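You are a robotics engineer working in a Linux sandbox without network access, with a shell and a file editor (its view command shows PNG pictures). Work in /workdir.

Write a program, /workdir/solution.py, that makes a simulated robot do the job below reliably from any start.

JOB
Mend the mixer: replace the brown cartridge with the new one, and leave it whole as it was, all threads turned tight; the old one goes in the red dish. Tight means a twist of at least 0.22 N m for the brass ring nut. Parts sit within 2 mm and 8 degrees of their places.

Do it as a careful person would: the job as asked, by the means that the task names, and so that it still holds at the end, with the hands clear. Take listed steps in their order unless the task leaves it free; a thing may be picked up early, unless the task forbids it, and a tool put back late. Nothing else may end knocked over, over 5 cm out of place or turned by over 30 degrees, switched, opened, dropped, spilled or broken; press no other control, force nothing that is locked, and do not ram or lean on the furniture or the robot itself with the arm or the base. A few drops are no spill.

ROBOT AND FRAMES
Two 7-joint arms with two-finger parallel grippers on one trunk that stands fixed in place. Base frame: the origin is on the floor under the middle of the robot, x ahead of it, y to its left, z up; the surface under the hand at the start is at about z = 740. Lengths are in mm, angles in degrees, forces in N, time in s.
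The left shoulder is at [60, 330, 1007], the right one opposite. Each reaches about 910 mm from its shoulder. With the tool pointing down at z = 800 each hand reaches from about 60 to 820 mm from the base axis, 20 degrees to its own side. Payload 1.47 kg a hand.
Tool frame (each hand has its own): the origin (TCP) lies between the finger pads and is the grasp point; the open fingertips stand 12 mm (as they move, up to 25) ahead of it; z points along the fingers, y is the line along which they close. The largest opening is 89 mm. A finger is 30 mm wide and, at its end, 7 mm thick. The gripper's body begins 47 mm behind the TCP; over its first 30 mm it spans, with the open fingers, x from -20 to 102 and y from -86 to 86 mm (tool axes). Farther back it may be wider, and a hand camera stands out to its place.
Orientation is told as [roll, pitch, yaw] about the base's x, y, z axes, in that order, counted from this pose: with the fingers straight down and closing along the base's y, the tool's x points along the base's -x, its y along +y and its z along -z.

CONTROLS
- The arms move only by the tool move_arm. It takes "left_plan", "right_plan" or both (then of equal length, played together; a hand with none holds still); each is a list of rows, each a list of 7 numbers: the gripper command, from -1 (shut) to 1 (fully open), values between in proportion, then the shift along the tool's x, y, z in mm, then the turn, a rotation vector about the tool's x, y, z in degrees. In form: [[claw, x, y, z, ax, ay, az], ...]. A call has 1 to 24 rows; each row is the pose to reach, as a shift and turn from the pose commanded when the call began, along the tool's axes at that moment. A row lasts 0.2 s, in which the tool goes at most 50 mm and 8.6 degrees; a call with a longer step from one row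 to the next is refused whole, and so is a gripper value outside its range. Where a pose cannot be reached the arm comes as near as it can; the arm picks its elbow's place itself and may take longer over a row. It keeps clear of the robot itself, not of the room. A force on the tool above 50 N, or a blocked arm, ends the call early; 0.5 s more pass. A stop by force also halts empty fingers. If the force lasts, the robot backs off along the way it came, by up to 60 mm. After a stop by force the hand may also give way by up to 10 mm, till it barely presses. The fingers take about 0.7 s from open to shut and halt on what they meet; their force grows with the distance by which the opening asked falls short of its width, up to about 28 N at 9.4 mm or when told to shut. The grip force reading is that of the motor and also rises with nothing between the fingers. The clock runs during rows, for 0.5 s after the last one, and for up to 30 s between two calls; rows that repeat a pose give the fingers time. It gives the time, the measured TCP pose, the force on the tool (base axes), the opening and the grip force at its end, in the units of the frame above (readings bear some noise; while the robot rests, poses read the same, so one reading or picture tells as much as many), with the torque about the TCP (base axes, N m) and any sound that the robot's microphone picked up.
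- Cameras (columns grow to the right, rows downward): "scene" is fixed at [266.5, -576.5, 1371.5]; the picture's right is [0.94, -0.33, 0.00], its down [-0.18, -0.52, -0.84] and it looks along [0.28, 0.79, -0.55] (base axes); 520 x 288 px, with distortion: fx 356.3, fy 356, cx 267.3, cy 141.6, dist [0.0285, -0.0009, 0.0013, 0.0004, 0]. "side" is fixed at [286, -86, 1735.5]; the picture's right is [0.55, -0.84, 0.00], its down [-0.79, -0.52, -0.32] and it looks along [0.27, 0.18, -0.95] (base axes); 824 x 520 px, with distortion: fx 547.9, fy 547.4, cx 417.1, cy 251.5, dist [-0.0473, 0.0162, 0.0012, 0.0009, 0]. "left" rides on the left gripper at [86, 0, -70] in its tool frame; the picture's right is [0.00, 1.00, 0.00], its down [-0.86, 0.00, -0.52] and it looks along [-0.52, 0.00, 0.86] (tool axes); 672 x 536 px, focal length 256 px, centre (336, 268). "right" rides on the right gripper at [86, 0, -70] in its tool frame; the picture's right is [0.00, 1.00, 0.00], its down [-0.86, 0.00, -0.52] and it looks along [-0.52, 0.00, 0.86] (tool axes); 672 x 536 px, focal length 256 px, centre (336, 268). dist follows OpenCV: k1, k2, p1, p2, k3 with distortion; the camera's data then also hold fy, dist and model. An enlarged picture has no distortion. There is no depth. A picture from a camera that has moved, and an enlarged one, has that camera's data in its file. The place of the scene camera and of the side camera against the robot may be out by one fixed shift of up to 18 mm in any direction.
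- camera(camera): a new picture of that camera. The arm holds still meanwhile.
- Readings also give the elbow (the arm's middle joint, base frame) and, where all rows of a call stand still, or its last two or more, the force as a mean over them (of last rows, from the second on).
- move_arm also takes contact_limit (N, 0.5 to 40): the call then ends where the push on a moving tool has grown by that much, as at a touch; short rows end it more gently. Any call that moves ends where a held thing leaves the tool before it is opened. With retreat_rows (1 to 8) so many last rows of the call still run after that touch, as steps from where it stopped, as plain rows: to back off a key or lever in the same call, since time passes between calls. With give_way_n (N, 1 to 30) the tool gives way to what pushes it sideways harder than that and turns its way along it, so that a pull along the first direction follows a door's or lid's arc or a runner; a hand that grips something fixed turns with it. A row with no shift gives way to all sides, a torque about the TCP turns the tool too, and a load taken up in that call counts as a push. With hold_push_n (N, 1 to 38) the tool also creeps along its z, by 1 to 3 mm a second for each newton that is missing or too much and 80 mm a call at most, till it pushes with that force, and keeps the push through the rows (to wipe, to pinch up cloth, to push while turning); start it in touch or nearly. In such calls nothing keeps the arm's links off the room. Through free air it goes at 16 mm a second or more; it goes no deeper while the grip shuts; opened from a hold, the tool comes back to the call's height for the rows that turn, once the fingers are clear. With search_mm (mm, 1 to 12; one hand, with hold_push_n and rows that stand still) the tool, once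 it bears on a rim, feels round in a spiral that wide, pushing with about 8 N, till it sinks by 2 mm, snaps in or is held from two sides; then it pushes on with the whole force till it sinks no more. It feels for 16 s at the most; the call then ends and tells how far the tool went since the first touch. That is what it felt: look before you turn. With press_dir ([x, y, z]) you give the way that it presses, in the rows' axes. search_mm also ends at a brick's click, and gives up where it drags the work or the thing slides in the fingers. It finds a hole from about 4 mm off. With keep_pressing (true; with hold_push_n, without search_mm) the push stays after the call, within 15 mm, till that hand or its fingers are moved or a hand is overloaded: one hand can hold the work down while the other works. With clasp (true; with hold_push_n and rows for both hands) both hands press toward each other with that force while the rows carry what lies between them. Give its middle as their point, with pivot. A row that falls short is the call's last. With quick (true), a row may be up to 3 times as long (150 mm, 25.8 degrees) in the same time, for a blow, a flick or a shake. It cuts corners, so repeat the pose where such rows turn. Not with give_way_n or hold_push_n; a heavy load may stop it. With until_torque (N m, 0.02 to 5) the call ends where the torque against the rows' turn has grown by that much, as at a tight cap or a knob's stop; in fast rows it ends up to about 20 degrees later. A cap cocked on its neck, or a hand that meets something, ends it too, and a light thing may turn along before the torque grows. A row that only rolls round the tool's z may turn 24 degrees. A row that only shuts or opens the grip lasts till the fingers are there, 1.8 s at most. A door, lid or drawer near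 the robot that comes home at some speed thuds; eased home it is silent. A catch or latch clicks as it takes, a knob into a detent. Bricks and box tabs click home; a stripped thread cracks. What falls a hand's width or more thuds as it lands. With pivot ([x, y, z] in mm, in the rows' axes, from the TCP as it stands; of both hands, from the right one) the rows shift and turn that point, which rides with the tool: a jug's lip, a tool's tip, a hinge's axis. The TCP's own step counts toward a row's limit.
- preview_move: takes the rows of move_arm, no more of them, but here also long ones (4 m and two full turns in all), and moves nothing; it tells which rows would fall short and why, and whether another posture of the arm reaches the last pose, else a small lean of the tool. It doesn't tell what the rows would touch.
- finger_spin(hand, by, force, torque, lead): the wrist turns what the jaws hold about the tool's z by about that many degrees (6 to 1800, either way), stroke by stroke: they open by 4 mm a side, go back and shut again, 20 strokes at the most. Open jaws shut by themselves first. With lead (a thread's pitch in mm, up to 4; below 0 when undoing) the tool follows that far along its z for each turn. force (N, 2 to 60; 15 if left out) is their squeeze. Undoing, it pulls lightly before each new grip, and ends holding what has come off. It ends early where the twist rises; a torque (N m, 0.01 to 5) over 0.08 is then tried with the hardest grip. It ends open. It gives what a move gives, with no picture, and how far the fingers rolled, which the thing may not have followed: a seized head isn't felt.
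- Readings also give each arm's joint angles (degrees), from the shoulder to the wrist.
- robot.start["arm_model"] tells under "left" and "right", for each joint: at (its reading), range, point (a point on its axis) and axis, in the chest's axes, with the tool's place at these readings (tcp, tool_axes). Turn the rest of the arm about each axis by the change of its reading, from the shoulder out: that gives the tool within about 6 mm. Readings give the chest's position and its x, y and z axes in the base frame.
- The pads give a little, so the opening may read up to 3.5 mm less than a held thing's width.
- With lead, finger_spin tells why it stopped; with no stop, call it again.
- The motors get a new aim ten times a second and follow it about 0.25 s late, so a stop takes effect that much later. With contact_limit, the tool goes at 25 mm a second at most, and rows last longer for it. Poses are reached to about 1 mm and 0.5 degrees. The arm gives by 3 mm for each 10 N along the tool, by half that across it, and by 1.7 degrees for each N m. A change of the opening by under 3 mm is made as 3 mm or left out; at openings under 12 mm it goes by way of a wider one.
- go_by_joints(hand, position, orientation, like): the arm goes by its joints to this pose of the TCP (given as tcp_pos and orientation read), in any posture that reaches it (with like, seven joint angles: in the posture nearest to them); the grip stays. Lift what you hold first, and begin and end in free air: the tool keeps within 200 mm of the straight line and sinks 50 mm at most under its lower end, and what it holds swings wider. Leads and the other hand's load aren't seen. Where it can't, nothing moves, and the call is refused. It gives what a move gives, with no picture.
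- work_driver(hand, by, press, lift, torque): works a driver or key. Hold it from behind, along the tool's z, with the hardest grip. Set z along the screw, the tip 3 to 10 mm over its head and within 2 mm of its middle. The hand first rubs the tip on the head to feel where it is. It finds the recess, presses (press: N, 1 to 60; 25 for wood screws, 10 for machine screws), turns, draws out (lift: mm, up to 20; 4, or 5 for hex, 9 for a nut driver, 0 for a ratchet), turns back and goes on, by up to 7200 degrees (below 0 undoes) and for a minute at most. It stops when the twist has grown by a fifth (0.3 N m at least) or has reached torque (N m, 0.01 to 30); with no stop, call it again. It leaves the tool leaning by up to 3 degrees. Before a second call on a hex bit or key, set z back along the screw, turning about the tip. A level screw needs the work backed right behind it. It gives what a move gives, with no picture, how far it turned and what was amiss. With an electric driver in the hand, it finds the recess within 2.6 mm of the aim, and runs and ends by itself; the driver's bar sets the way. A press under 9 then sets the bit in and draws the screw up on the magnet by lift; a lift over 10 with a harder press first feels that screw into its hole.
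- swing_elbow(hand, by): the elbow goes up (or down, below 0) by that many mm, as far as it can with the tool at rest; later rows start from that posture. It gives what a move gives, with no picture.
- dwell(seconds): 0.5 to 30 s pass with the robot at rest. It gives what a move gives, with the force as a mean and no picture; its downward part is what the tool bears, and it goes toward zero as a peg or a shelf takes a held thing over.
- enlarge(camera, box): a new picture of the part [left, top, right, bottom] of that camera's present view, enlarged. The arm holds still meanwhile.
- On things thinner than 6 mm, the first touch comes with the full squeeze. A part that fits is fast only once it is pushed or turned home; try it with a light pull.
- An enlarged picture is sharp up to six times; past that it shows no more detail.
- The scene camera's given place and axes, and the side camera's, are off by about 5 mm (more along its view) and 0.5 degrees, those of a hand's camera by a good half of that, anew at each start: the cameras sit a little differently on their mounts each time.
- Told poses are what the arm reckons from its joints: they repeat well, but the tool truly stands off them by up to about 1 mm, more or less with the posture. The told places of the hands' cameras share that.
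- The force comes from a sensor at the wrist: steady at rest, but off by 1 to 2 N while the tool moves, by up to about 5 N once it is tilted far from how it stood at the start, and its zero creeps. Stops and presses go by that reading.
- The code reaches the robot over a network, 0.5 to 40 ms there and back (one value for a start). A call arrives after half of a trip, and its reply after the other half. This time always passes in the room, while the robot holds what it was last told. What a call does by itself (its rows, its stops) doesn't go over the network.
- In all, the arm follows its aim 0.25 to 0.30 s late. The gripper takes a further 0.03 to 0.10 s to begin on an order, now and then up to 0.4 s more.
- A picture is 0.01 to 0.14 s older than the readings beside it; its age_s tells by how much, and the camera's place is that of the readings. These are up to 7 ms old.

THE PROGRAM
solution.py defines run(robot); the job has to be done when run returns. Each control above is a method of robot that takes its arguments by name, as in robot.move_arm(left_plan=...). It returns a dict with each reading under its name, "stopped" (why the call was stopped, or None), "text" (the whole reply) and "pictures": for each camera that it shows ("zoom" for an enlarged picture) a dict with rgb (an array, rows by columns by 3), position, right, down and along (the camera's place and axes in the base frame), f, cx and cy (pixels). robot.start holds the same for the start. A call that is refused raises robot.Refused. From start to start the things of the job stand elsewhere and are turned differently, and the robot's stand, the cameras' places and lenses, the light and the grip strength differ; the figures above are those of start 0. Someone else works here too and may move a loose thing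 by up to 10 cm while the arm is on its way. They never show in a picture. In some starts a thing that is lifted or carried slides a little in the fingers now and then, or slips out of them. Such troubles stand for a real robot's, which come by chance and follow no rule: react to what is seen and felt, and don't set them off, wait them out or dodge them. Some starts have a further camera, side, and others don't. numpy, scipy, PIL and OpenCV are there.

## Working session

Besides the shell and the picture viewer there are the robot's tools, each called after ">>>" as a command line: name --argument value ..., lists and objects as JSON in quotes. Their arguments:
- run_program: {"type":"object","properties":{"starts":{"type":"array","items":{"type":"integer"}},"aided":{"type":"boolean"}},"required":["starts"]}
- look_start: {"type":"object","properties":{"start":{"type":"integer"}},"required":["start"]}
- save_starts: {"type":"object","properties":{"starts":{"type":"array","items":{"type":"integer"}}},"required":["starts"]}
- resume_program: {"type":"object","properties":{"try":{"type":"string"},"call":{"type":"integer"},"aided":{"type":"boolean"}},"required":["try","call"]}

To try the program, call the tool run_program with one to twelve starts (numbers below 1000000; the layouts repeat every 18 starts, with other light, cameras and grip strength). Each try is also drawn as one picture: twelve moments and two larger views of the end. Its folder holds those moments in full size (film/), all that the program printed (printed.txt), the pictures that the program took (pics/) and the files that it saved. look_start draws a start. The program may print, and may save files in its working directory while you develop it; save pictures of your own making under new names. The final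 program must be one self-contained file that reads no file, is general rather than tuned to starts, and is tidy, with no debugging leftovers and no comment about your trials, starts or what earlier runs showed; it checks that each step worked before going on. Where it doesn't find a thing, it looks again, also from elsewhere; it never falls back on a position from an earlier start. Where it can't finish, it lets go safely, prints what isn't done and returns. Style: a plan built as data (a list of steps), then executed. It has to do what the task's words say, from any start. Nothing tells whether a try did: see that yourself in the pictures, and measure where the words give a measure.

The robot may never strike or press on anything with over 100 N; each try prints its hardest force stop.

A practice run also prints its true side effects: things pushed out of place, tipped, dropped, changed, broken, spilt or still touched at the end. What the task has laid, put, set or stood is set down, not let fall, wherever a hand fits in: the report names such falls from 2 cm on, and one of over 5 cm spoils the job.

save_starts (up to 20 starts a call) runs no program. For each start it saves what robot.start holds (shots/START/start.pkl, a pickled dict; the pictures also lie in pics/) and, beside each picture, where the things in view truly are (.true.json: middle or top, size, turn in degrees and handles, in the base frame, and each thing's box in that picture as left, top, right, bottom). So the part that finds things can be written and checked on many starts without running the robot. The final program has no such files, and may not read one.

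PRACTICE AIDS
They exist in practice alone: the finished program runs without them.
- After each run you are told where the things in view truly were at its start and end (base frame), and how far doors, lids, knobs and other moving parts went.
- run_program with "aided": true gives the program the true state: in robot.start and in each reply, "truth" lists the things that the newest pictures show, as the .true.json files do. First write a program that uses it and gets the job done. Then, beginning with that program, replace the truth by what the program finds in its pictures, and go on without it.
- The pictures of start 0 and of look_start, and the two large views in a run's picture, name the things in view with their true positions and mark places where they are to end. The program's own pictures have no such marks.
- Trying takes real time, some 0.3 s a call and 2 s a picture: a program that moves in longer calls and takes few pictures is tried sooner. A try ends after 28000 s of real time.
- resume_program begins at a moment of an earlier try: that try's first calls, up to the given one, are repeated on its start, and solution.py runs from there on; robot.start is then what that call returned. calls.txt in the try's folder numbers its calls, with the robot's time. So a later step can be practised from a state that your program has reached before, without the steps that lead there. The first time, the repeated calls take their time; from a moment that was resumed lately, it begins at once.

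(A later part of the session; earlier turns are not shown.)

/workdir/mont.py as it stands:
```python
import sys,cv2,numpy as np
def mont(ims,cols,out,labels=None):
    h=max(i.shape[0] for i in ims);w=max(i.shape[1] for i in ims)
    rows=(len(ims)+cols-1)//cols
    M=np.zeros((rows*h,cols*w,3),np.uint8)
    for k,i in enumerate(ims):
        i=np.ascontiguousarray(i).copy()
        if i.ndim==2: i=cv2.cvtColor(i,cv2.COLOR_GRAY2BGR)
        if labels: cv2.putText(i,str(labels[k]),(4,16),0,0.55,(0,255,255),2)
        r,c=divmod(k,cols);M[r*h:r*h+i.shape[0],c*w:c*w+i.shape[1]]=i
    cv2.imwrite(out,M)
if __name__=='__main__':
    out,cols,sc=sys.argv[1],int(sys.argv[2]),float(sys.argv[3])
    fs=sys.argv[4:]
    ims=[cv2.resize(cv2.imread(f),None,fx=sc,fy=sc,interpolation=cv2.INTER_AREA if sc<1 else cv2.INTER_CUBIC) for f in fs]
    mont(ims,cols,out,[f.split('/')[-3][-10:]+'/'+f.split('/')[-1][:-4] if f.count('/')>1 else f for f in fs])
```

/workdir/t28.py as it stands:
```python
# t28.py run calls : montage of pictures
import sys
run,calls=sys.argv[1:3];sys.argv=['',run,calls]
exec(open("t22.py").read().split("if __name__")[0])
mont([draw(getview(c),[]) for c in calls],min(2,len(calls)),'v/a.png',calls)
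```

```bash
cd /workdir; sed -n 25,103p runs/016_start35/trace.txt | cut -c1-230; cat t22.py
```

```text
  18   46.1 carry_out(stand the new cartridge ready)
  18   46.1   locate(new cartridge)
  19   47.2     travel(left, T[673.5, -7.5, 957.2, 1.4, -6.9, -4.0], 89.00) -> None at T[674.2, -7.0, 955.8, 1.6, -6.9, -3.9] w 88.9 F [0.0, -0.3, 0.5] tw 0.01 
  20   47.2     candidates(new cartridge, P[696.6, -20.3, 769.0, 179.9, 0.0], 180) -> list3
  21   47.2     find_part(new cartridge, P[760.6, 47.7, 766.5, -15.0, 90.0]) -> (0.55, P[759.6, 47.9, 766.5, -17.9, 90.0])
  22   47.2     find_part(new cartridge, P[766.6, 47.7, 757.5, -15.0, 90.0]) -> (0.67, P[769.1, 49.8, 757.4, -18.4, 90.1])
  23   47.2     find_part(new cartridge, P[796.6, 41.7, 757.5, 165.0, 90.0]) -> (0.36, P[798.1, 40.3, 757.4, 161.4, 90.0])
  23   47.2   choose(new cartridge, list1) -> None
  23   47.2   parking(new cartridge) -> list288
  23   47.2   choose(new cartridge, list288) -> None
  23   47.2   turning_places(new cartridge) -> list41
  23   47.2   choose(new cartridge, list41) -> Move(113 left hold P[-23.6, -2.5, 8.3, 6.0, 71.9] -> P[611.7, 282.4, 766.5, 61.6, 90.1])
  23   47.2   pick(new cartridge, Move(113 left hold P[-23.6, -2.5, 8.3, 6.0, 71.9] -> P[611.7, 282.4, 766.5, 61.6, 90.1]))
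  25   59.8     travel(left, T[776.2, 44.8, 828.9, 159.6, 17.9, -6.3], 57.00) -> None at T[776.8, 45.6, 827.0, 159.6, 17.7, -6.4] w 56.7 F [0.2, -0.6, 0.4] tw 0.04 
  26   59.8     find_part(new cartridge, P[769.1, 49.8, 757.4, -18.4, 90.1]) -> (0.62, P[770.1, 51.0, 757.1, -18.8, 90.1])
  29   62.5     settle(left, T[777.2, 46.0, 828.7, 159.3, 17.9, -6.3], 1.20) -> None at T[776.7, 45.6, 828.6, 159.1, 18.3, -6.5] w 56.7 F [0.4, -0.7, 0.6] tw 0.03 
  30   65.0     touch(left, T[777.2, 46.0, 780.7, 159.3, 17.9, -6.3], 5, 5) -> False at T[776.6, 45.5, 780.6, 159.1, 18.2, -6.5] w 56.7 F [0.1, -0.6, 1.2] tw 0.03 
  31   65.0     find_part(new cartridge, P[770.1, 51.0, 757.1, -18.8, 90.1]) -> (0.68, P[770.2, 50.5, 757.1, -18.8, 90.1])
  31   65.0     settle(left, T[777.2, 45.4, 780.7, 159.2, 17.9, -6.3]) -> None at T[776.6, 45.5, 780.6, 159.1, 18.2, -6.5] w 56.7 F [0.1, -0.6, 1.2] tw 0.03 
  32   66.8     grip(left, 0) -> None at T[776.9, 45.4, 781.6, 159.1, 18.3, -6.5] w 34.8 F [0.1, -0.7, 1.0] tw 0.03 
  32   66.8     lift(left, new cartridge, 35.00)
  33   69.2       touch(left, T[777.2, 46.0, 815.7, 159.3, 17.9, -6.3], 9, 4) -> False at T[777.1, 45.3, 816.3, 159.1, 18.3, -6.5] w 34.8 F [0.4, -0.6, 0.3] tw 0.02 
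  34   69.2       find_in_hand(P[770.4, 50.4, 791.8, -18.8, 90.1]) -> (0.66, P[770.4, 50.6, 790.7, -18.9, 89.4])
  34   69.2       look_in_hand(left) -> True hold P[-25.5, -2.9, 8.3, 6.1, 72.2]
  34   69.2     = lift -> True
  34   69.2   = pick -> True
  34   69.2   put(left)
  36   76.9     travel(left, T[618.2, 288.4, 827.0, -120.4, 17.6, -6.4]) -> None at T[617.4, 288.8, 825.3, -120.4, 17.7, -6.2] w 34.8 F [1.3, 0.3, -1.2] tw 0.07 
  37   76.9     find_in_hand(P[611.0, 282.8, 799.8, 61.5, 90.0]) -> (0.59, P[611.1, 283.0, 799.8, 61.6, 92.3])
  37   76.9     look_in_hand(left) -> True hold P[-25.8, -3.1, 7.1, 6.7, 69.9]
  39   82.2     touch(left, T[617.8, 287.2, 781.3, -120.7, 19.9, -7.0], 3, 2.50) -> True at T[617.5, 286.9, 790.7, -120.6, 19.7, -6.7] w 34.8 F [1.6, 0.2, -0.5] tw 0.10 
  39   82.2     lower(left, T[617.8, 287.2, 792.3, -120.7, 19.9, -7.0], 4) -> -1.57 at T[617.5, 286.9, 790.7, -120.6, 19.7, -6.7] w 34.8 F [1.6, 0.2, -0.5] tw 0.10 
  39   82.2     release(left, P[611.7, 282.4, 766.5, 61.6, 90.1])
  40   83.8       grip(left, 57.00) -> None at T[617.5, 286.9, 790.7, -120.6, 19.7, -6.7] w 56.7 F [1.7, 0.3, -0.7] tw 0.10 
  42   84.9     find_part(new cartridge, P[611.7, 282.4, 766.5, 61.6, 90.1]) -> (0.63, P[611.2, 282.4, 766.3, 61.6, 90.1])
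  42   84.9   = put -> True
  42   84.9   locate(new cartridge)
  42   84.9   locate(new cartridge)
  42   84.9   choose(new cartridge, list1) -> None
  42   84.9   parking(new cartridge) -> list288
  42   84.9   choose(new cartridge, list288) -> Move(118 left hold T[-12.7, -0.0, 33.4, 0.0, -36.1, -0.0] -> P[578.3, 313.2, 749.0, 180.0, 0.0]) cpu 4.8
  42   84.9   pick(new cartridge, Move(118 left hold T[-12.7, -0.0, 33.4, 0.0, -36.1, -0.0] -> P[578.3, 313.2, 749.0, 180.0, 0.0]))
  44   99.2     travel(left, T[627.1, 311.8, 826.9, 61.6, 54.0, 0.0], 57.00) -> None at T[626.4, 311.5, 825.9, 62.0, 53.7, 0.3] w 56.7 F [-0.9, 1.1, 1.5] tw 0.19 
  45   99.2     find_part(new cartridge, P[611.2, 282.4, 766.3, 61.6, 90.1]) -> (0.67, P[611.1, 281.5, 766.0, 61.8, 90.2])
  45   99.2     settle(left, T[626.9, 310.9, 826.7, 61.8, 54.0, -0.0], 1.20) -> None at T[626.4, 311.5, 825.9, 62.0, 53.7, 0.3] w 56.7 F [-0.9, 1.1, 1.5] tw 0.19 
  46  102.3     touch(left, T[626.9, 310.9, 778.7, 61.8, 54.0, -0.0], 5, 5) -> False at T[626.9, 310.8, 778.7, 62.0, 53.6, 0.3] w 56.7 F [-1.0, 1.2, 2.0] tw 0.20 
  47  102.3     find_part(new cartridge, P[611.1, 281.5, 766.0, 61.8, 90.2]) -> (0.68, P[611.6, 281.8, 765.8, 61.7, 90.2])
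  48  103.4     settle(left, T[627.5, 311.3, 778.4, 61.7, 54.0, 0.0]) -> None at T[627.7, 311.1, 778.4, 61.7, 54.0, -0.1] w 56.7 F [-1.2, 1.4, 1.3] tw 0.22 
  49  104.5     grip(left, 0) -> None at T[627.7, 311.3, 778.3, 61.7, 54.0, -0.1] w 34.3 F [-1.2, 1.5, 1.4] tw 0.22 
  49  104.5     lift(left, new cartridge, 35.00)
  50  106.8       touch(left, T[627.5, 311.3, 813.4, 61.7, 54.0, 0.0], 9, 4) -> False at T[627.4, 311.2, 813.0, 61.7, 54.0, -0.1] w 34.3 F [-1.3, 1.4, 0.6] tw 0.24 
  51  106.8       find_in_hand(P[611.3, 281.7, 800.5, 61.7, 90.2]) -> (0.57, P[611.5, 281.5, 801.4, 62.0, 92.0])
  51  106.8       look_in_hand(left) -> True hold T[-12.7, -0.1, 33.3, 0.0, -38.0, 0.2]
  51  106.8     = lift -> True
  51  106.8   = pick -> True
  51  106.8   put(left)
  53  114.2     travel(left, T[590.3, 292.6, 817.3, -160.0, -38.0, 0.2]) -> None at T[590.4, 292.9, 816.9, -160.1, -38.1, 0.2] w 34.3 F [0.3, 1.7, -1.3] tw 0.16 
  54  114.2     find_in_hand(P[578.4, 288.5, 783.7, -160.1, 0.1]) -> (0.65, P[580.3, 289.6, 783.5, -160.5, 4.3])
  54  114.2     look_in_hand(left) -> True hold T[-13.1, -0.0, 32.5, 0.0, -42.4, 0.8]
  54  114.2   !! put: Trouble('the new cartridge cannot be set down where it should go')
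  54  114.2   put(left)
  54  114.2     parking(new cartridge) -> list288
  55  116.6     travel(left, T[588.4, 291.6, 818.8, -160.1, -38.1, 0.2]) -> None at T[587.9, 292.0, 818.6, -160.1, -38.1, 0.2] w 34.3 F [0.5, 1.8, -1.3] tw 0.17 
  56  116.6     find_in_hand(P[577.8, 288.7, 785.2, -160.5, 4.3]) -> (0.68, P[578.8, 289.2, 785.0, -160.8, 5.4])
  56  116.6     look_in_hand(left) -> True hold T[-12.6, -0.1, 32.6, 0.0, -43.5, 1.2]
  56  116.6     parking(new cartridge) -> list288
  58  121.8     touch(left, T[587.4, 291.0, 773.4, -160.1, -38.1, 0.2], 3, 2.50) -> True at T[587.9, 290.5, 782.7, -160.2, -38.1, 0.3] w 34.3 F [0.2, 1.9, -0.1] tw 0.20 
  58  121.8     lower(left, T[587.4, 291.0, 784.4, -160.1, -38.1, 0.2], 4) -> -1.71 at T[587.9, 290.5, 782.7, -160.2, -38.1, 0.3] w 34.3 F [0.2, 1.9, -0.1] tw 0.20 
  58  121.8     release(left, P[578.3, 288.2, 750.8, -160.8, 5.4])
  59  122.9       grip(left, 57.00) -> None at T[587.9, 290.5, 782.6, -160.2, -38.1, 0.3] w 57.2 F [0.4, 2.0, -0.6] tw 0.20 
  61  124.0     find_part(new cartridge, P[578.3, 288.2, 750.8, -160.8, 5.4]) -> (0.42, P[580.3, 288.4, 750.1, 7.4, 5.4])
  61  124.0   = put -> False
  61  124.0   locate(new cartridge)
  63  133.0     travel(left, T[578.3, 288.2, 959.0, 25.4, 0.0, 0.0], 89.00) -> None at T[577.6, 289.9, 958.8, 25.5, 0.1, -0.3] w 88.9 F [0.3, 0.3, -0.1] tw 0.00 
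  64  133.0     candidates(new cartridge, P[578.3, 288.2, 769.0, 179.9, 0.0], 180) -> list2
  65  133.0     find_part(new cartridge, P[574.3, 284.2, 749.0, 179.9, 0.0]) -> (0.84, P[575.4, 285.7, 749.1, 8.2, 0.1])
  66  133.0     find_part(new cartridge, P[782.3, 92.2, 757.5, 150.0, 90.0]) -> (0.23, P[780.2, 94.4, 757.5, 152.2, 90.0])
  66  133.0   choose(new cartridge, list1) -> Move(26 left hold T[-0.0, -0.1, 66.4, 30.0, -0.0, 0.1] -> P[677.0, 139.8, 819.0, 179.9, 0.0])
  66  133.0 carry_out(pull off the lever)
# usage: t22.py run call[,call..] : redo the finder of those calls from the trace and draw it
exec(open('lib.py').read())
import re
run=sys.argv[1];calls=list(map(int,sys.argv[2].split(',')))
T=open(f'runs/{run}/trace.txt').read().split('\n')
def parse(p):
    x,y,z,h,t=eval(p)
    return pose((x,y,z),h,90) if t>45 else pose((x,y,z),h)
mount=None
for l in T:
    m=re.search(r'fit_mount.*-> \(P(\[.*?\])',l)
    if m: x,y,z,h,t=eval(m[1]);mount=pose((x,y,z),pitch=-t)@pose(yaw=h)
S={s['i']:s for s in common.shots(run)}
def getview(c): return view_of(S[c],mount if S[c]['cam']!='right' else CAMERA_MOUNT,'left')
if __name__=='__main__':
  ims=[]
  for c in calls:
    v=getview(c);items=[]
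    for l in T:
        if l[:4].strip()==str(c):
            m=re.search(r'find_part\((.*?), P(\[.*?\])\)',l)
            if m:
                part=next(p for p in Room().parts.values() if p.name==m[1]);sc,f=find_part(v,part,parse(m[2]));print(c,round(sc,2),place_of(f),f[:3,0],axis_heading(f));items.append((part.kind.shape,f))
    ims.append(draw(v,items))
  mont(ims,min(len(ims),2),'v/a.png',calls)
```

```bash
cd /workdir; python t28.py 016_start35 320,344,353,356,361,363; cat lib.py common.py
```

```text
import glob as _g
for _f in sorted(_g.glob('/workdir/src/[a-h]*_*.py')): exec(compile(open(_f).read(),_f,'exec'))
import pickle,json,sys
from mont import mont
import common
np.set_printoptions(precision=2,suppress=True,linewidth=200)
CAL=pickle.load(open('/workdir/cal010.pkl','rb'))
def view_of(s,mount,side='left'):
    p=common.load_pic(s['file']);l=s['last'];o=l[side+'_orientation']
    return View(p,tool_pose(l[side+'_tcp_pos'],o[2],o[1],o[0]),mount,l[side+'_width'])
_M={}
def mount010(st):
    if st not in _M:
        import t_cal
        S=[s for s in common.shots(f'010_start{st}') if s['tag']=='cal']
        c=np.array(common.truth(st)['chrome dome cover']['centre']);D=[t_cal.dots(common.load_pic(s['file']),c)[0] for s in S]
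        V=[view_of(s,CAMERA_MOUNT) for s in S]
        def res(x):
            r=[]
            for v,d in zip(V,D):
                v.mount=moved(CAMERA_MOUNT,x[:3],x[3:6]);r+=list((v.project(x[6:].reshape(2,3))-np.array(d)).ravel()/v.focal*130)
            return np.r_[np.array(r)/0.2,x[:3]/2.5,x[3:6]/.3,(x[8]-904.2)/.05,(x[11]-904.2)/.05]
        x=least_squares(res,np.r_[np.zeros(6),c[0]-10,c[1]+6,904,c[0]-10,c[1]-6,904]).x
        _M[st]=moved(CAMERA_MOUNT,x[:3],x[3:6])
    return _M[st]
try: _M.update(pickle.load(open('/workdir/mounts.pkl','rb')))
except Exception: pass
def draw(v,items,scale=1):
    im=np.ascontiguousarray(v.rgb[:,:,::-1].astype(np.uint8))
    if scale!=1: im=cv2.resize(im,None,fx=scale,fy=scale,interpolation=cv2.INTER_CUBIC if scale>1 else cv2.INTER_AREA)
    for shape,frame in items:
        if frame is None: continue
        P,n=v.edge_points(shape,frame,max(.7,4/scale/v.scale(place_of(frame))));sh=v.shows(P)
        for (x,y),k in zip((v.project(P)+.5)*scale-.5,sh):
            if abs(x)<5000 and abs(y)<5000: cv2.circle(im,(int(x*16),int(y*16)),14,(0,255,0) if k else (255,0,255),-1,cv2.LINE_AA,4)
    return im
NAMES={'chrome mixer lever':('LEVER',13),'chrome dome cover':('DOME',10),'brass ring nut':('NUT',11.5),'brown cartridge':('CARTRIDGE',38),'new cartridge':('CARTRIDGE',38)}
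def truth_frame(t):
    n=t['name'];yaw=t['yaw']-90;c=np.array(t['centre'],float)
    if 'lever' in n: c=c-level(yaw,31.2)
    c[2]=t['foot_top_z'][0]
    return pose(c,yaw)
KINDS={'chrome mixer lever':LEVER_KIND,'chrome dome cover':DOME_KIND,'brass ring nut':NUT_KIND,'brown cartridge':CARTRIDGE_KIND,'new cartridge':CARTRIDGE_KIND}
import pickle,json,glob,numpy as np,cv2
from base import *
def load_pic(png):
    d=json.load(open(png[:-4]+'.json'))
    d={k:(np.array(v,float) if isinstance(v,list) else v) for k,v in d.items()}
    d['rgb']=cv2.imread(png)[:,:,::-1].copy()
    return d
def start(i): return pickle.load(open(f'shots/{i}/start.pkl','rb'))
def truth(i):
    T={}
    for f in glob.glob(f'shots/{i}/pics/*.true.json'):
        for t in json.load(open(f))['things']:
            if 'centre' in t or t['name'] not in T: T[t['name']]=t
    return T

def shots(run):
    """yield (tag, picture, reply) for every picture in a run"""
    L=pickle.load(open(f'runs/{run}/log.pkl','rb'))
    files={}
    for f in sorted(glob.glob(f'runs/{run}/pics/*.json')):
        if f.endswith('.true.json'): continue
        d=json.load(open(f)); files.setdefault((f.split('_')[-1][:-5],tuple(d['position']),d['f'],d['cx'],d['cy'],d['age_s']),f[:-5]+'.png')
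    out=[];last=None
    for i,(n,kw,r) in enumerate(L):
        if 'left_tcp_pos' in r: last=r
        for c,p in r['pictures'].items():
            k=(c,tuple(np.round(p['position'],4).tolist()),p['f'],p['cx'],p['cy'],p['age_s'])
            if k in files: out.append(dict(i=i,cam=c,tag=kw.get('tag',''),file=files[k],rep=r,last=last))
    return out
def tmap(rep): return {t['name']:t for t in rep.get('truth',[]) if 'centre' in t}
```

View /workdir/v/a.png

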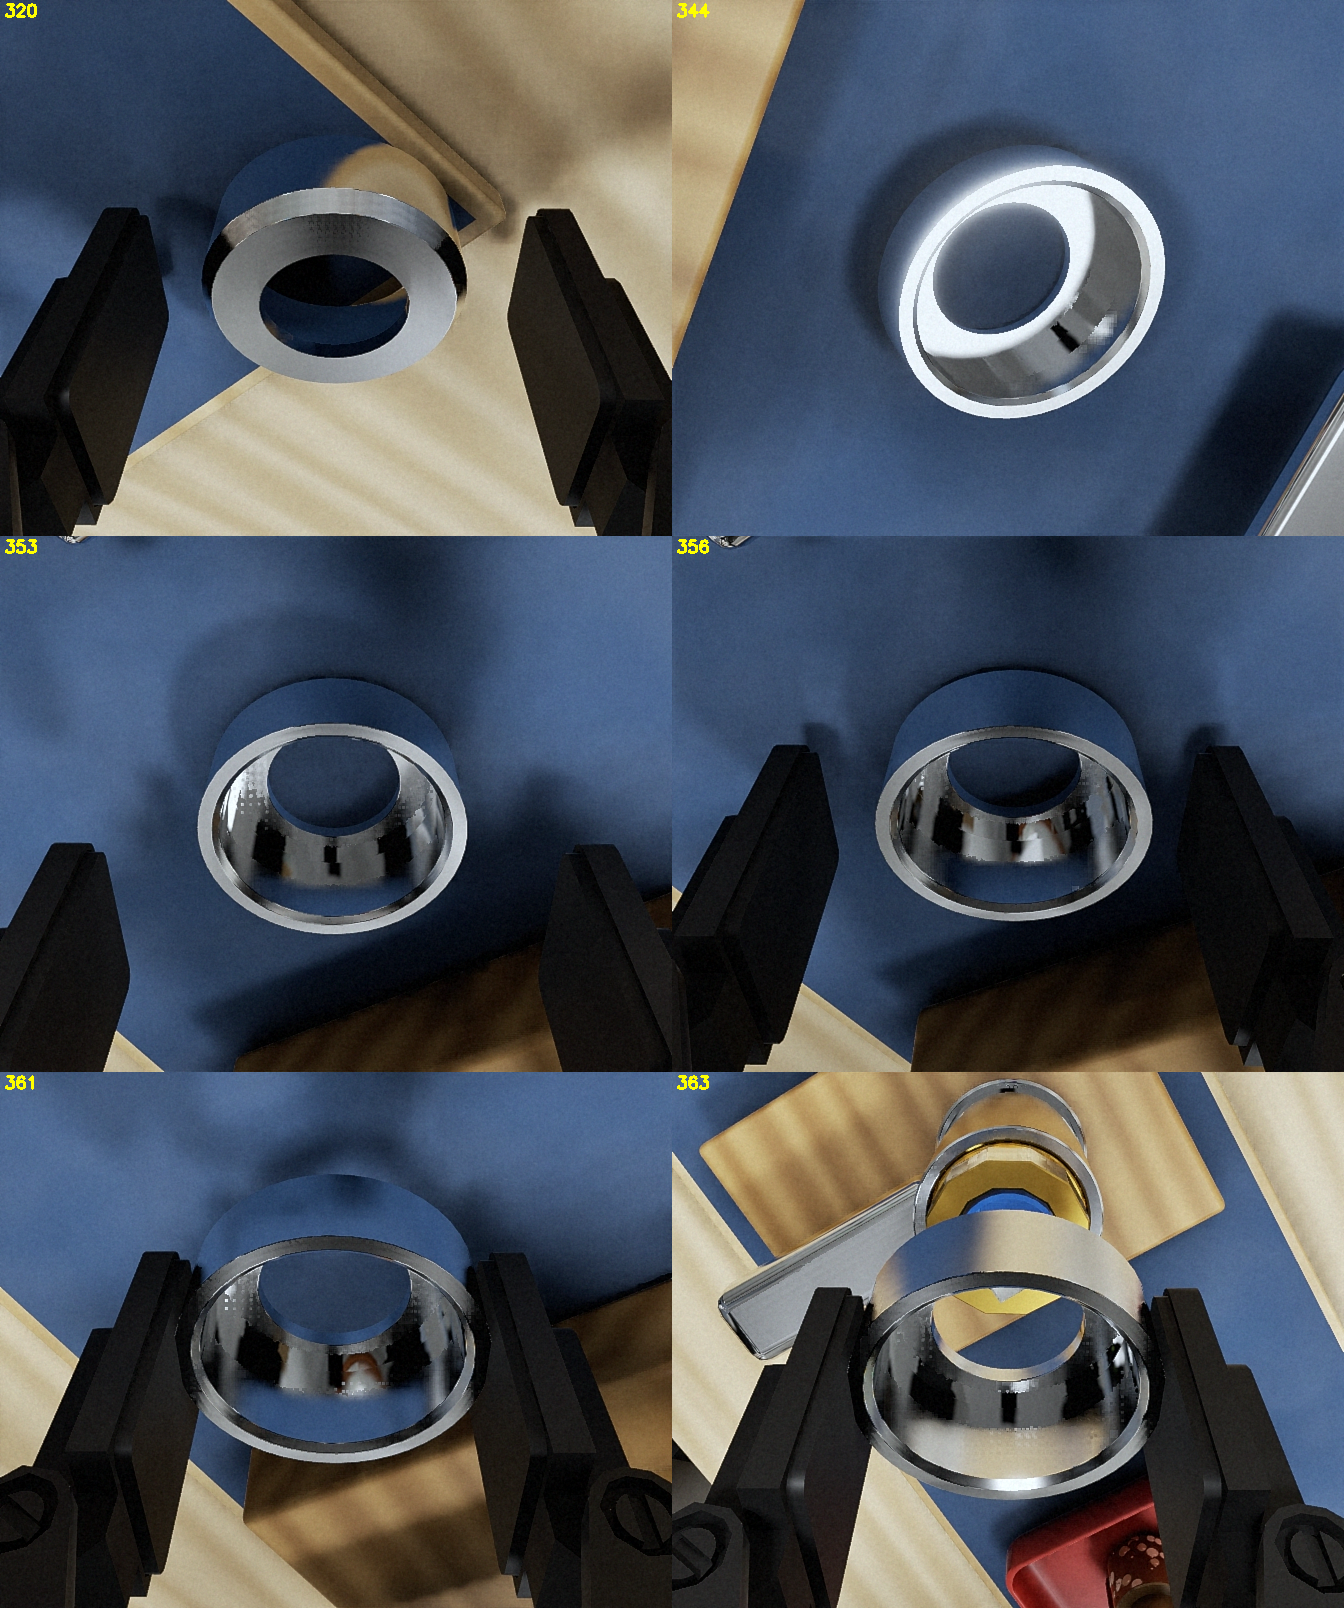

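```bash
cd /workdir; cp -r src src_016; cat build.sh sub.py mock.py fuzz.py; grep -n "lies(\|footing(\|LYING_AXIS\|as_round\|grasps(" src/*.py mock.py fuzz.py
```

```text
#!/bin/sh
# build.sh [dev]
cat src/[a-h]*_*.py > solution.py
[ "$1" = dev ] && cat devlog.py >> solution.py
python -m pyflakes solution.py 2>/dev/null; wc -l solution.py
def sub(f,a,b):
    f='/workdir/src/'+f if '/' not in f else f
    s=open(f).read(); assert s.count(a)==1,(f,a,s.count(a)); open(f,'w').write(s.replace(a,b))
import os,sys,time
exec(open("lib.py").read())
G=globals()
class Refused(Exception): pass
class Mock:
    Refused=Refused
    def __init__(s,st,new=None,dish=None):
        s.start=dict(common.start(st));T=common.truth(st);ax=T['chrome dome cover']['centre']
        s.tap=pose((ax[0],ax[1],RIM),180);s.board=s.tap@pose((22,0,BOARD-RIM))
        s.dish=pose((ax[0]-52,ax[1]-212,BOARD),0) if dish is None else dish
        R=Room();s.P={p.name:raised(s.tap,p.kind.seat) for p in R.parts.values()};s.K={p.name:p.kind for p in R.parts.values()}
        t=T['new cartridge'];c=np.array(t['centre'],float)
        if t['tilt']>45:
            a={4:0,8:5,17:-19}[st];s.P['new cartridge']=pose(c-level(a,38),a,90)@pose(yaw=100);s.P['new cartridge'][2,3]=TABLE+17.5
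        else: s.P['new cartridge']=truth_frame(t)
        if new is not None: s.P['new cartridge']=new
        s.room=R;R.tap,R.board,R.dish=s.tap,s.board,s.dish
        s.arm={k:Arm(s,k) for k in('left','right')};s.cmd={k:a.tool for k,a in s.arm.items()};s.w={k:89. for k in s.arm};s.held={k:None for k in s.arm}
        s.wr={k:a.wrist for k,a in s.arm.items()};s.t=0;s.turned=0;s.notes=[];s.picks=0;s.push=0
    def rep(s,stopped=None,heard=None):
        r={'stopped':stopped,'t':s.t}
        if heard: r['heard']=heard
        for k in s.arm:
            r[k+'_tcp_pos']=place_of(s.cmd[k]).tolist();r[k+'_orientation']=tool_angles(s.cmd[k])[::-1].tolist();r[k+'_width']=s.w[k]
            r[k+'_ft_force']=[0,0,0];r[k+'_ft_torque']=[0,0,max(0,-s.turned)*.03*(s.held[k] is not None and 'nut' in s.held[k][0])];r[k+'_joint angles']=[0]*6+[s.wr[k]-176]
        return r
    def move_arm(s,left_plan=None,right_plan=None,contact_limit=None,until_torque=None):
        k='left' if left_plan else 'right';rows=left_plan or right_plan;assert len(rows)<=24
        base=prev=s.cmd[k];s.t+=.5
        for r in rows:
            ch=moved(np.eye(4),r[1:4],r[4:]);g=base@ch;tb=turn_between(prev,g);a=np.linalg.norm(tb)
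            if np.linalg.norm(place_of(g)-place_of(prev))>50 or a>(24 if abs(tb@g[:3,2])>a*.999 else 8.6): raise Refused(f'step {place_of(g)-place_of(prev)} {a}')
            s.t+=.2;st,w,b=s.arm[k].posture(g)
            if st>648 or b<30: s.notes.append(f'reach {k} {place_of(g)} {st:.0f} {b:.0f}')
            s.wr[k]+=wrap(w-s.wr[k])
            if not -2<s.wr[k]<358: s.notes.append(f'wrist {k} {s.wr[k]:.0f}')
            want=(r[0]+1)/2*89
            if s.held[k] and want>s.w[k]: s.held[k]=None
            if not s.held[k]:
                s.w[k]=want
                for n,F in s.P.items():
                    K=s.K[n]
                    if want<1 and np.linalg.norm(apply(F,(0,0,32 if lies(F) else K.tips))-apply(g,(0,0,24.5)))<(30 if lies(F) else 9): s.held[k]=(n,inverse(g)@F);s.w[k]=35 if lies(F) and apply(inverse(F)@g,(0,0,24.5))[2]<30 else K.width;s.picks+='nut' not in n;break
            if s.held[k]:
                n,h=s.held[k];F=g@h;K=s.K[n];on=apart(F,s.tap)<4
                if 'nut' in n and on and F[2,3]<RIM+1.5:
                    s.turned=min(1080,s.turned+wrap(heading(g)-heading(prev)))
                    if s.turned<1080 and g[2,3]>prev[2,3]+2: return s.rep()
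                    if until_torque and s.turned<-4: s.cmd[k]=g;s.P[n]=F;return s.rep('torque as much as was asked')
                fl=RIM+K.rest if on else s.room.floor(place_of(F))+17.5*lies(F)
                if contact_limit and F[2,3]<fl and g[2,3]<prev[2,3]:
                    s.cmd[k]=raised(g,fl-F[2,3]);s.P[n]=s.cmd[k]@h;return s.rep('as much as was asked')
                s.P[n]=F
            elif want<29 and g[2,3]<prev[2,3] and not contact_limit: return s.rep(heard='snap')
            s.cmd[k]=prev=g
        return s.rep()
    def go_by_joints(s,hand,position,orientation,like):
        s.cmd[hand]=tool_pose(position,*orientation[::-1]);s.wr[hand]=30;return s.rep()
    def camera(s,camera): return {'pictures':{camera:s.start['pictures'][camera]}}
    def enlarge(s,camera,box): return {'pictures':{'zoom':s.start['pictures'][camera]}}
M=None
def near(F,g,d=12,a=20): return np.linalg.norm(place_of(F)-place_of(g))<d
def find_board(v): return .9,M.board
def find_dish(v,b): return .9,M.dish
def find_flat(v,*a): return .9,M.tap
def find_seated(v,sh,g,*a,**k): return .9,g
def find_on_tap(v,p,tap): return (.9,tap) if p is None else (.9*near(M.P[p.name],p.pose),M.P[p.name])
def find_part(v,p,g): return .9*near(M.P[p.name],g),M.P[p.name]
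def find_in_hand(v,k,e): return .9,e
def candidates(v,p,around,reach,floor): return [M.P[p.name]] if np.abs(place_of(M.P[p.name])-place_of(around))[:2].max()<reach+30 else []
View.refine=lambda s,sh,f,*a,**k:f
exec(open('devlog.py').read())
def go(st,**k):
    global M
    M=Mock(st,**k);t0=time.time();os.chdir('/tmp')
    try: run(M)
    finally: os.chdir('/workdir')
    print(st,'t %.0f'%M.t,'cpu %.0f'%(time.time()-t0),'picks',M.picks,M.notes[:3],flush=True)
if __name__=='__main__':
    for st in map(int,sys.argv[1:]): go(st)
exec(open('mock.py').read().split("if __name__")[0])
import io,contextlib
def trial(seed):
    global M
    rng=np.random.default_rng(seed);st=int(rng.integers(18));T=common.truth(st);ax=np.array(T['chrome dome cover']['centre'],float)
    d=T.get('red dish');dish=pose((*(d.get('centre') or d['top'])[:2],BOARD),d['yaw']+90)
    for _ in range(200):
        m=Mock(st,dish=dish);R=m.room;p=R.parts['new'];f=m.P['new cartridge']
        sh=level(rng.uniform(0,360),rng.uniform(20,100))
        if rng.random()<.4 or lies(f):
            a=rng.uniform(0,360) if not lies(f) else axis_heading(f)+rng.uniform(-30,30)
            f=pose(place_of(f)+sh,a,90)@pose(yaw=rng.uniform(0,360));fl=R.floor(apply(f,[(0,0,0),(0,0,30)]));f[2,3]=fl[0]+17.5
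        else:
            f=pose(place_of(f)+sh,rng.uniform(0,360));fl=R.floor(place_of(f)+level(np.arange(0,360,90),12));f[2,3]=fl[0]
        if np.ptp(fl)>0 or fl[0] not in (TABLE,BOARD): continue
        p.pose=None;P=apply(f,part_points(p.kind))*(1,1,0)+(0,0,BOARD)
        if min(t.gap(P).min() for t in R.things(p,False))>3 and P[:,0].max()<ax[0]+215: break
    M=Mock(st,new=f,dish=dish);os.makedirs(f'/tmp/fz{seed}',exist_ok=True);os.chdir(f'/tmp/fz{seed}');o=io.StringIO();t0=time.time()
    try:
        with contextlib.redirect_stdout(o): run(M)
    finally: os.chdir('/workdir')
    L=o.getvalue().strip().split('\n')
    print(seed,'st',st,'lying' if lies(f) else 'stand',np.round(place_of(f)-ax)[:2],round(axis_heading(f)) if lies(f) else '','t %.0f cpu %.0f picks %d'%(M.t,time.time()-t0,M.picks),M.notes[:1],'OK' if L[-1].startswith('The mixer') else 'FAIL',set(L[:-1]) or '',flush=True)
for seed in eval(sys.argv[1]): trial(seed)
src/a_head.py:78:def lies(frame):
src/b_shapes.py:111:    def as_round(self):
src/b_shapes.py:124:LYING_AXIS = 17.5
src/d_find.py:98:    slack = (5, 5, 0.2, 0.1, 0.1, 5 if lies(guess) else 0.001)
src/d_find.py:100:    if lies(guess):
src/d_find.py:111:    return score, frame @ pose(yaw=-heading(inverse(guess) @ frame)) if lies(guess) else frame
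src/d_find.py:154:        stances += [pose((0, 0, LYING_AXIS), yaw, 90) for yaw in range(0, 360, 15)]
src/f_room.py:22:def footing(frame):
src/f_room.py:24:    if lies(frame):
src/f_room.py:25:        return pose(place_of(frame) - (0, 0, LYING_AXIS), axis_heading(frame))
src/f_room.py:46:        return frame is not None and apart(frame, self.tap) < 6 and not lies(frame)
src/f_room.py:93:            foot = footing(part.pose)
src/f_room.py:95:                if lies(part.pose):
src/f_room.py:96:                    found.append(Prism(foot, z0 + 8, z1 - 8, 0, radius + 2, foot[2, 3] + LYING_AXIS + radius))
src/g2_hand.py:3:def grasps(part):
src/g2_hand.py:10:    if lies(part.pose):
src/g2_hand.py:13:            axis = pose((0, 0, LYING_AXIS), roll=roll)
src/g2_hand.py:14:            for width, gap in ((kind.width, 3.5), (2 * LYING_AXIS, 3.5), (2 * LYING_AXIS, 10)):
src/g2_hand.py:15:                corner = (LYING_AXIS - gap - (width / 2 + 12) * aslant) / upright
src/g2_hand.py:77:        if on_tap and lies(part.pose):
src/g2_hand.py:79:        for arm, (width, ways) in itertools.product(self.arms[:1 if on_tap else 2], grasps(part).items()):
src/g2_hand.py:80:            tools = footing(part.pose) @ ways
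src/g2_hand.py:116:        middle = moved(part.pose, -apply(footing(part.pose), (35, 0, 0)))
src/g2_hand.py:119:        ways = grasps(part)[part.kind.width]
src/g2_hand.py:123:            tools = footing(frame) @ ways
src/g2_hand.py:132:        if lies(part.pose):
src/g2_hand.py:169:        way = inverse(footing(thought)) @ thought @ inverse(move.hold)
src/g2_hand.py:173:            return footing(part.pose) @ way
src/g2_hand.py:176:            return self.confirm(arm, part) and not differ(footing(thought), footing(part.pose), 8, 9)
src/g2_hand.py:205:        return 48 if lies(part.pose) else part.kind.height - part.kind.tips + 14
src/g2_hand.py:208:        arm.model = part.kind.as_round() if lies(part.pose) else part.kind
mock.py:43:                    if want<1 and np.linalg.norm(apply(F,(0,0,32 if lies(F) else K.tips))-apply(g,(0,0,24.5)))<(30 if lies(F) else 9): s.held[k]=(n,inverse(g)@F);s.w[k]=35 if lies(F) and apply(inverse(F)@g,(0,0,24.5))[2]<30 else K.width;s.picks+='nut' not in n;break
mock.py:50:                fl=RIM+K.rest if on else s.room.floor(place_of(F))+17.5*lies(F)
fuzz.py:10:        if rng.random()<.4 or lies(f):
fuzz.py:11:            a=rng.uniform(0,360) if not lies(f) else axis_heading(f)+rng.uniform(-30,30)
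fuzz.py:23:    print(seed,'st',st,'lying' if lies(f) else 'stand',np.round(place_of(f)-ax)[:2],round(axis_heading(f)) if lies(f) else '','t %.0f cpu %.0f picks %d'%(M.t,time.time()-t0,M.picks),M.notes[:1],'OK' if L[-1].startswith('The mixer') else 'FAIL',set(L[:-1]) or '',flush=True)
```

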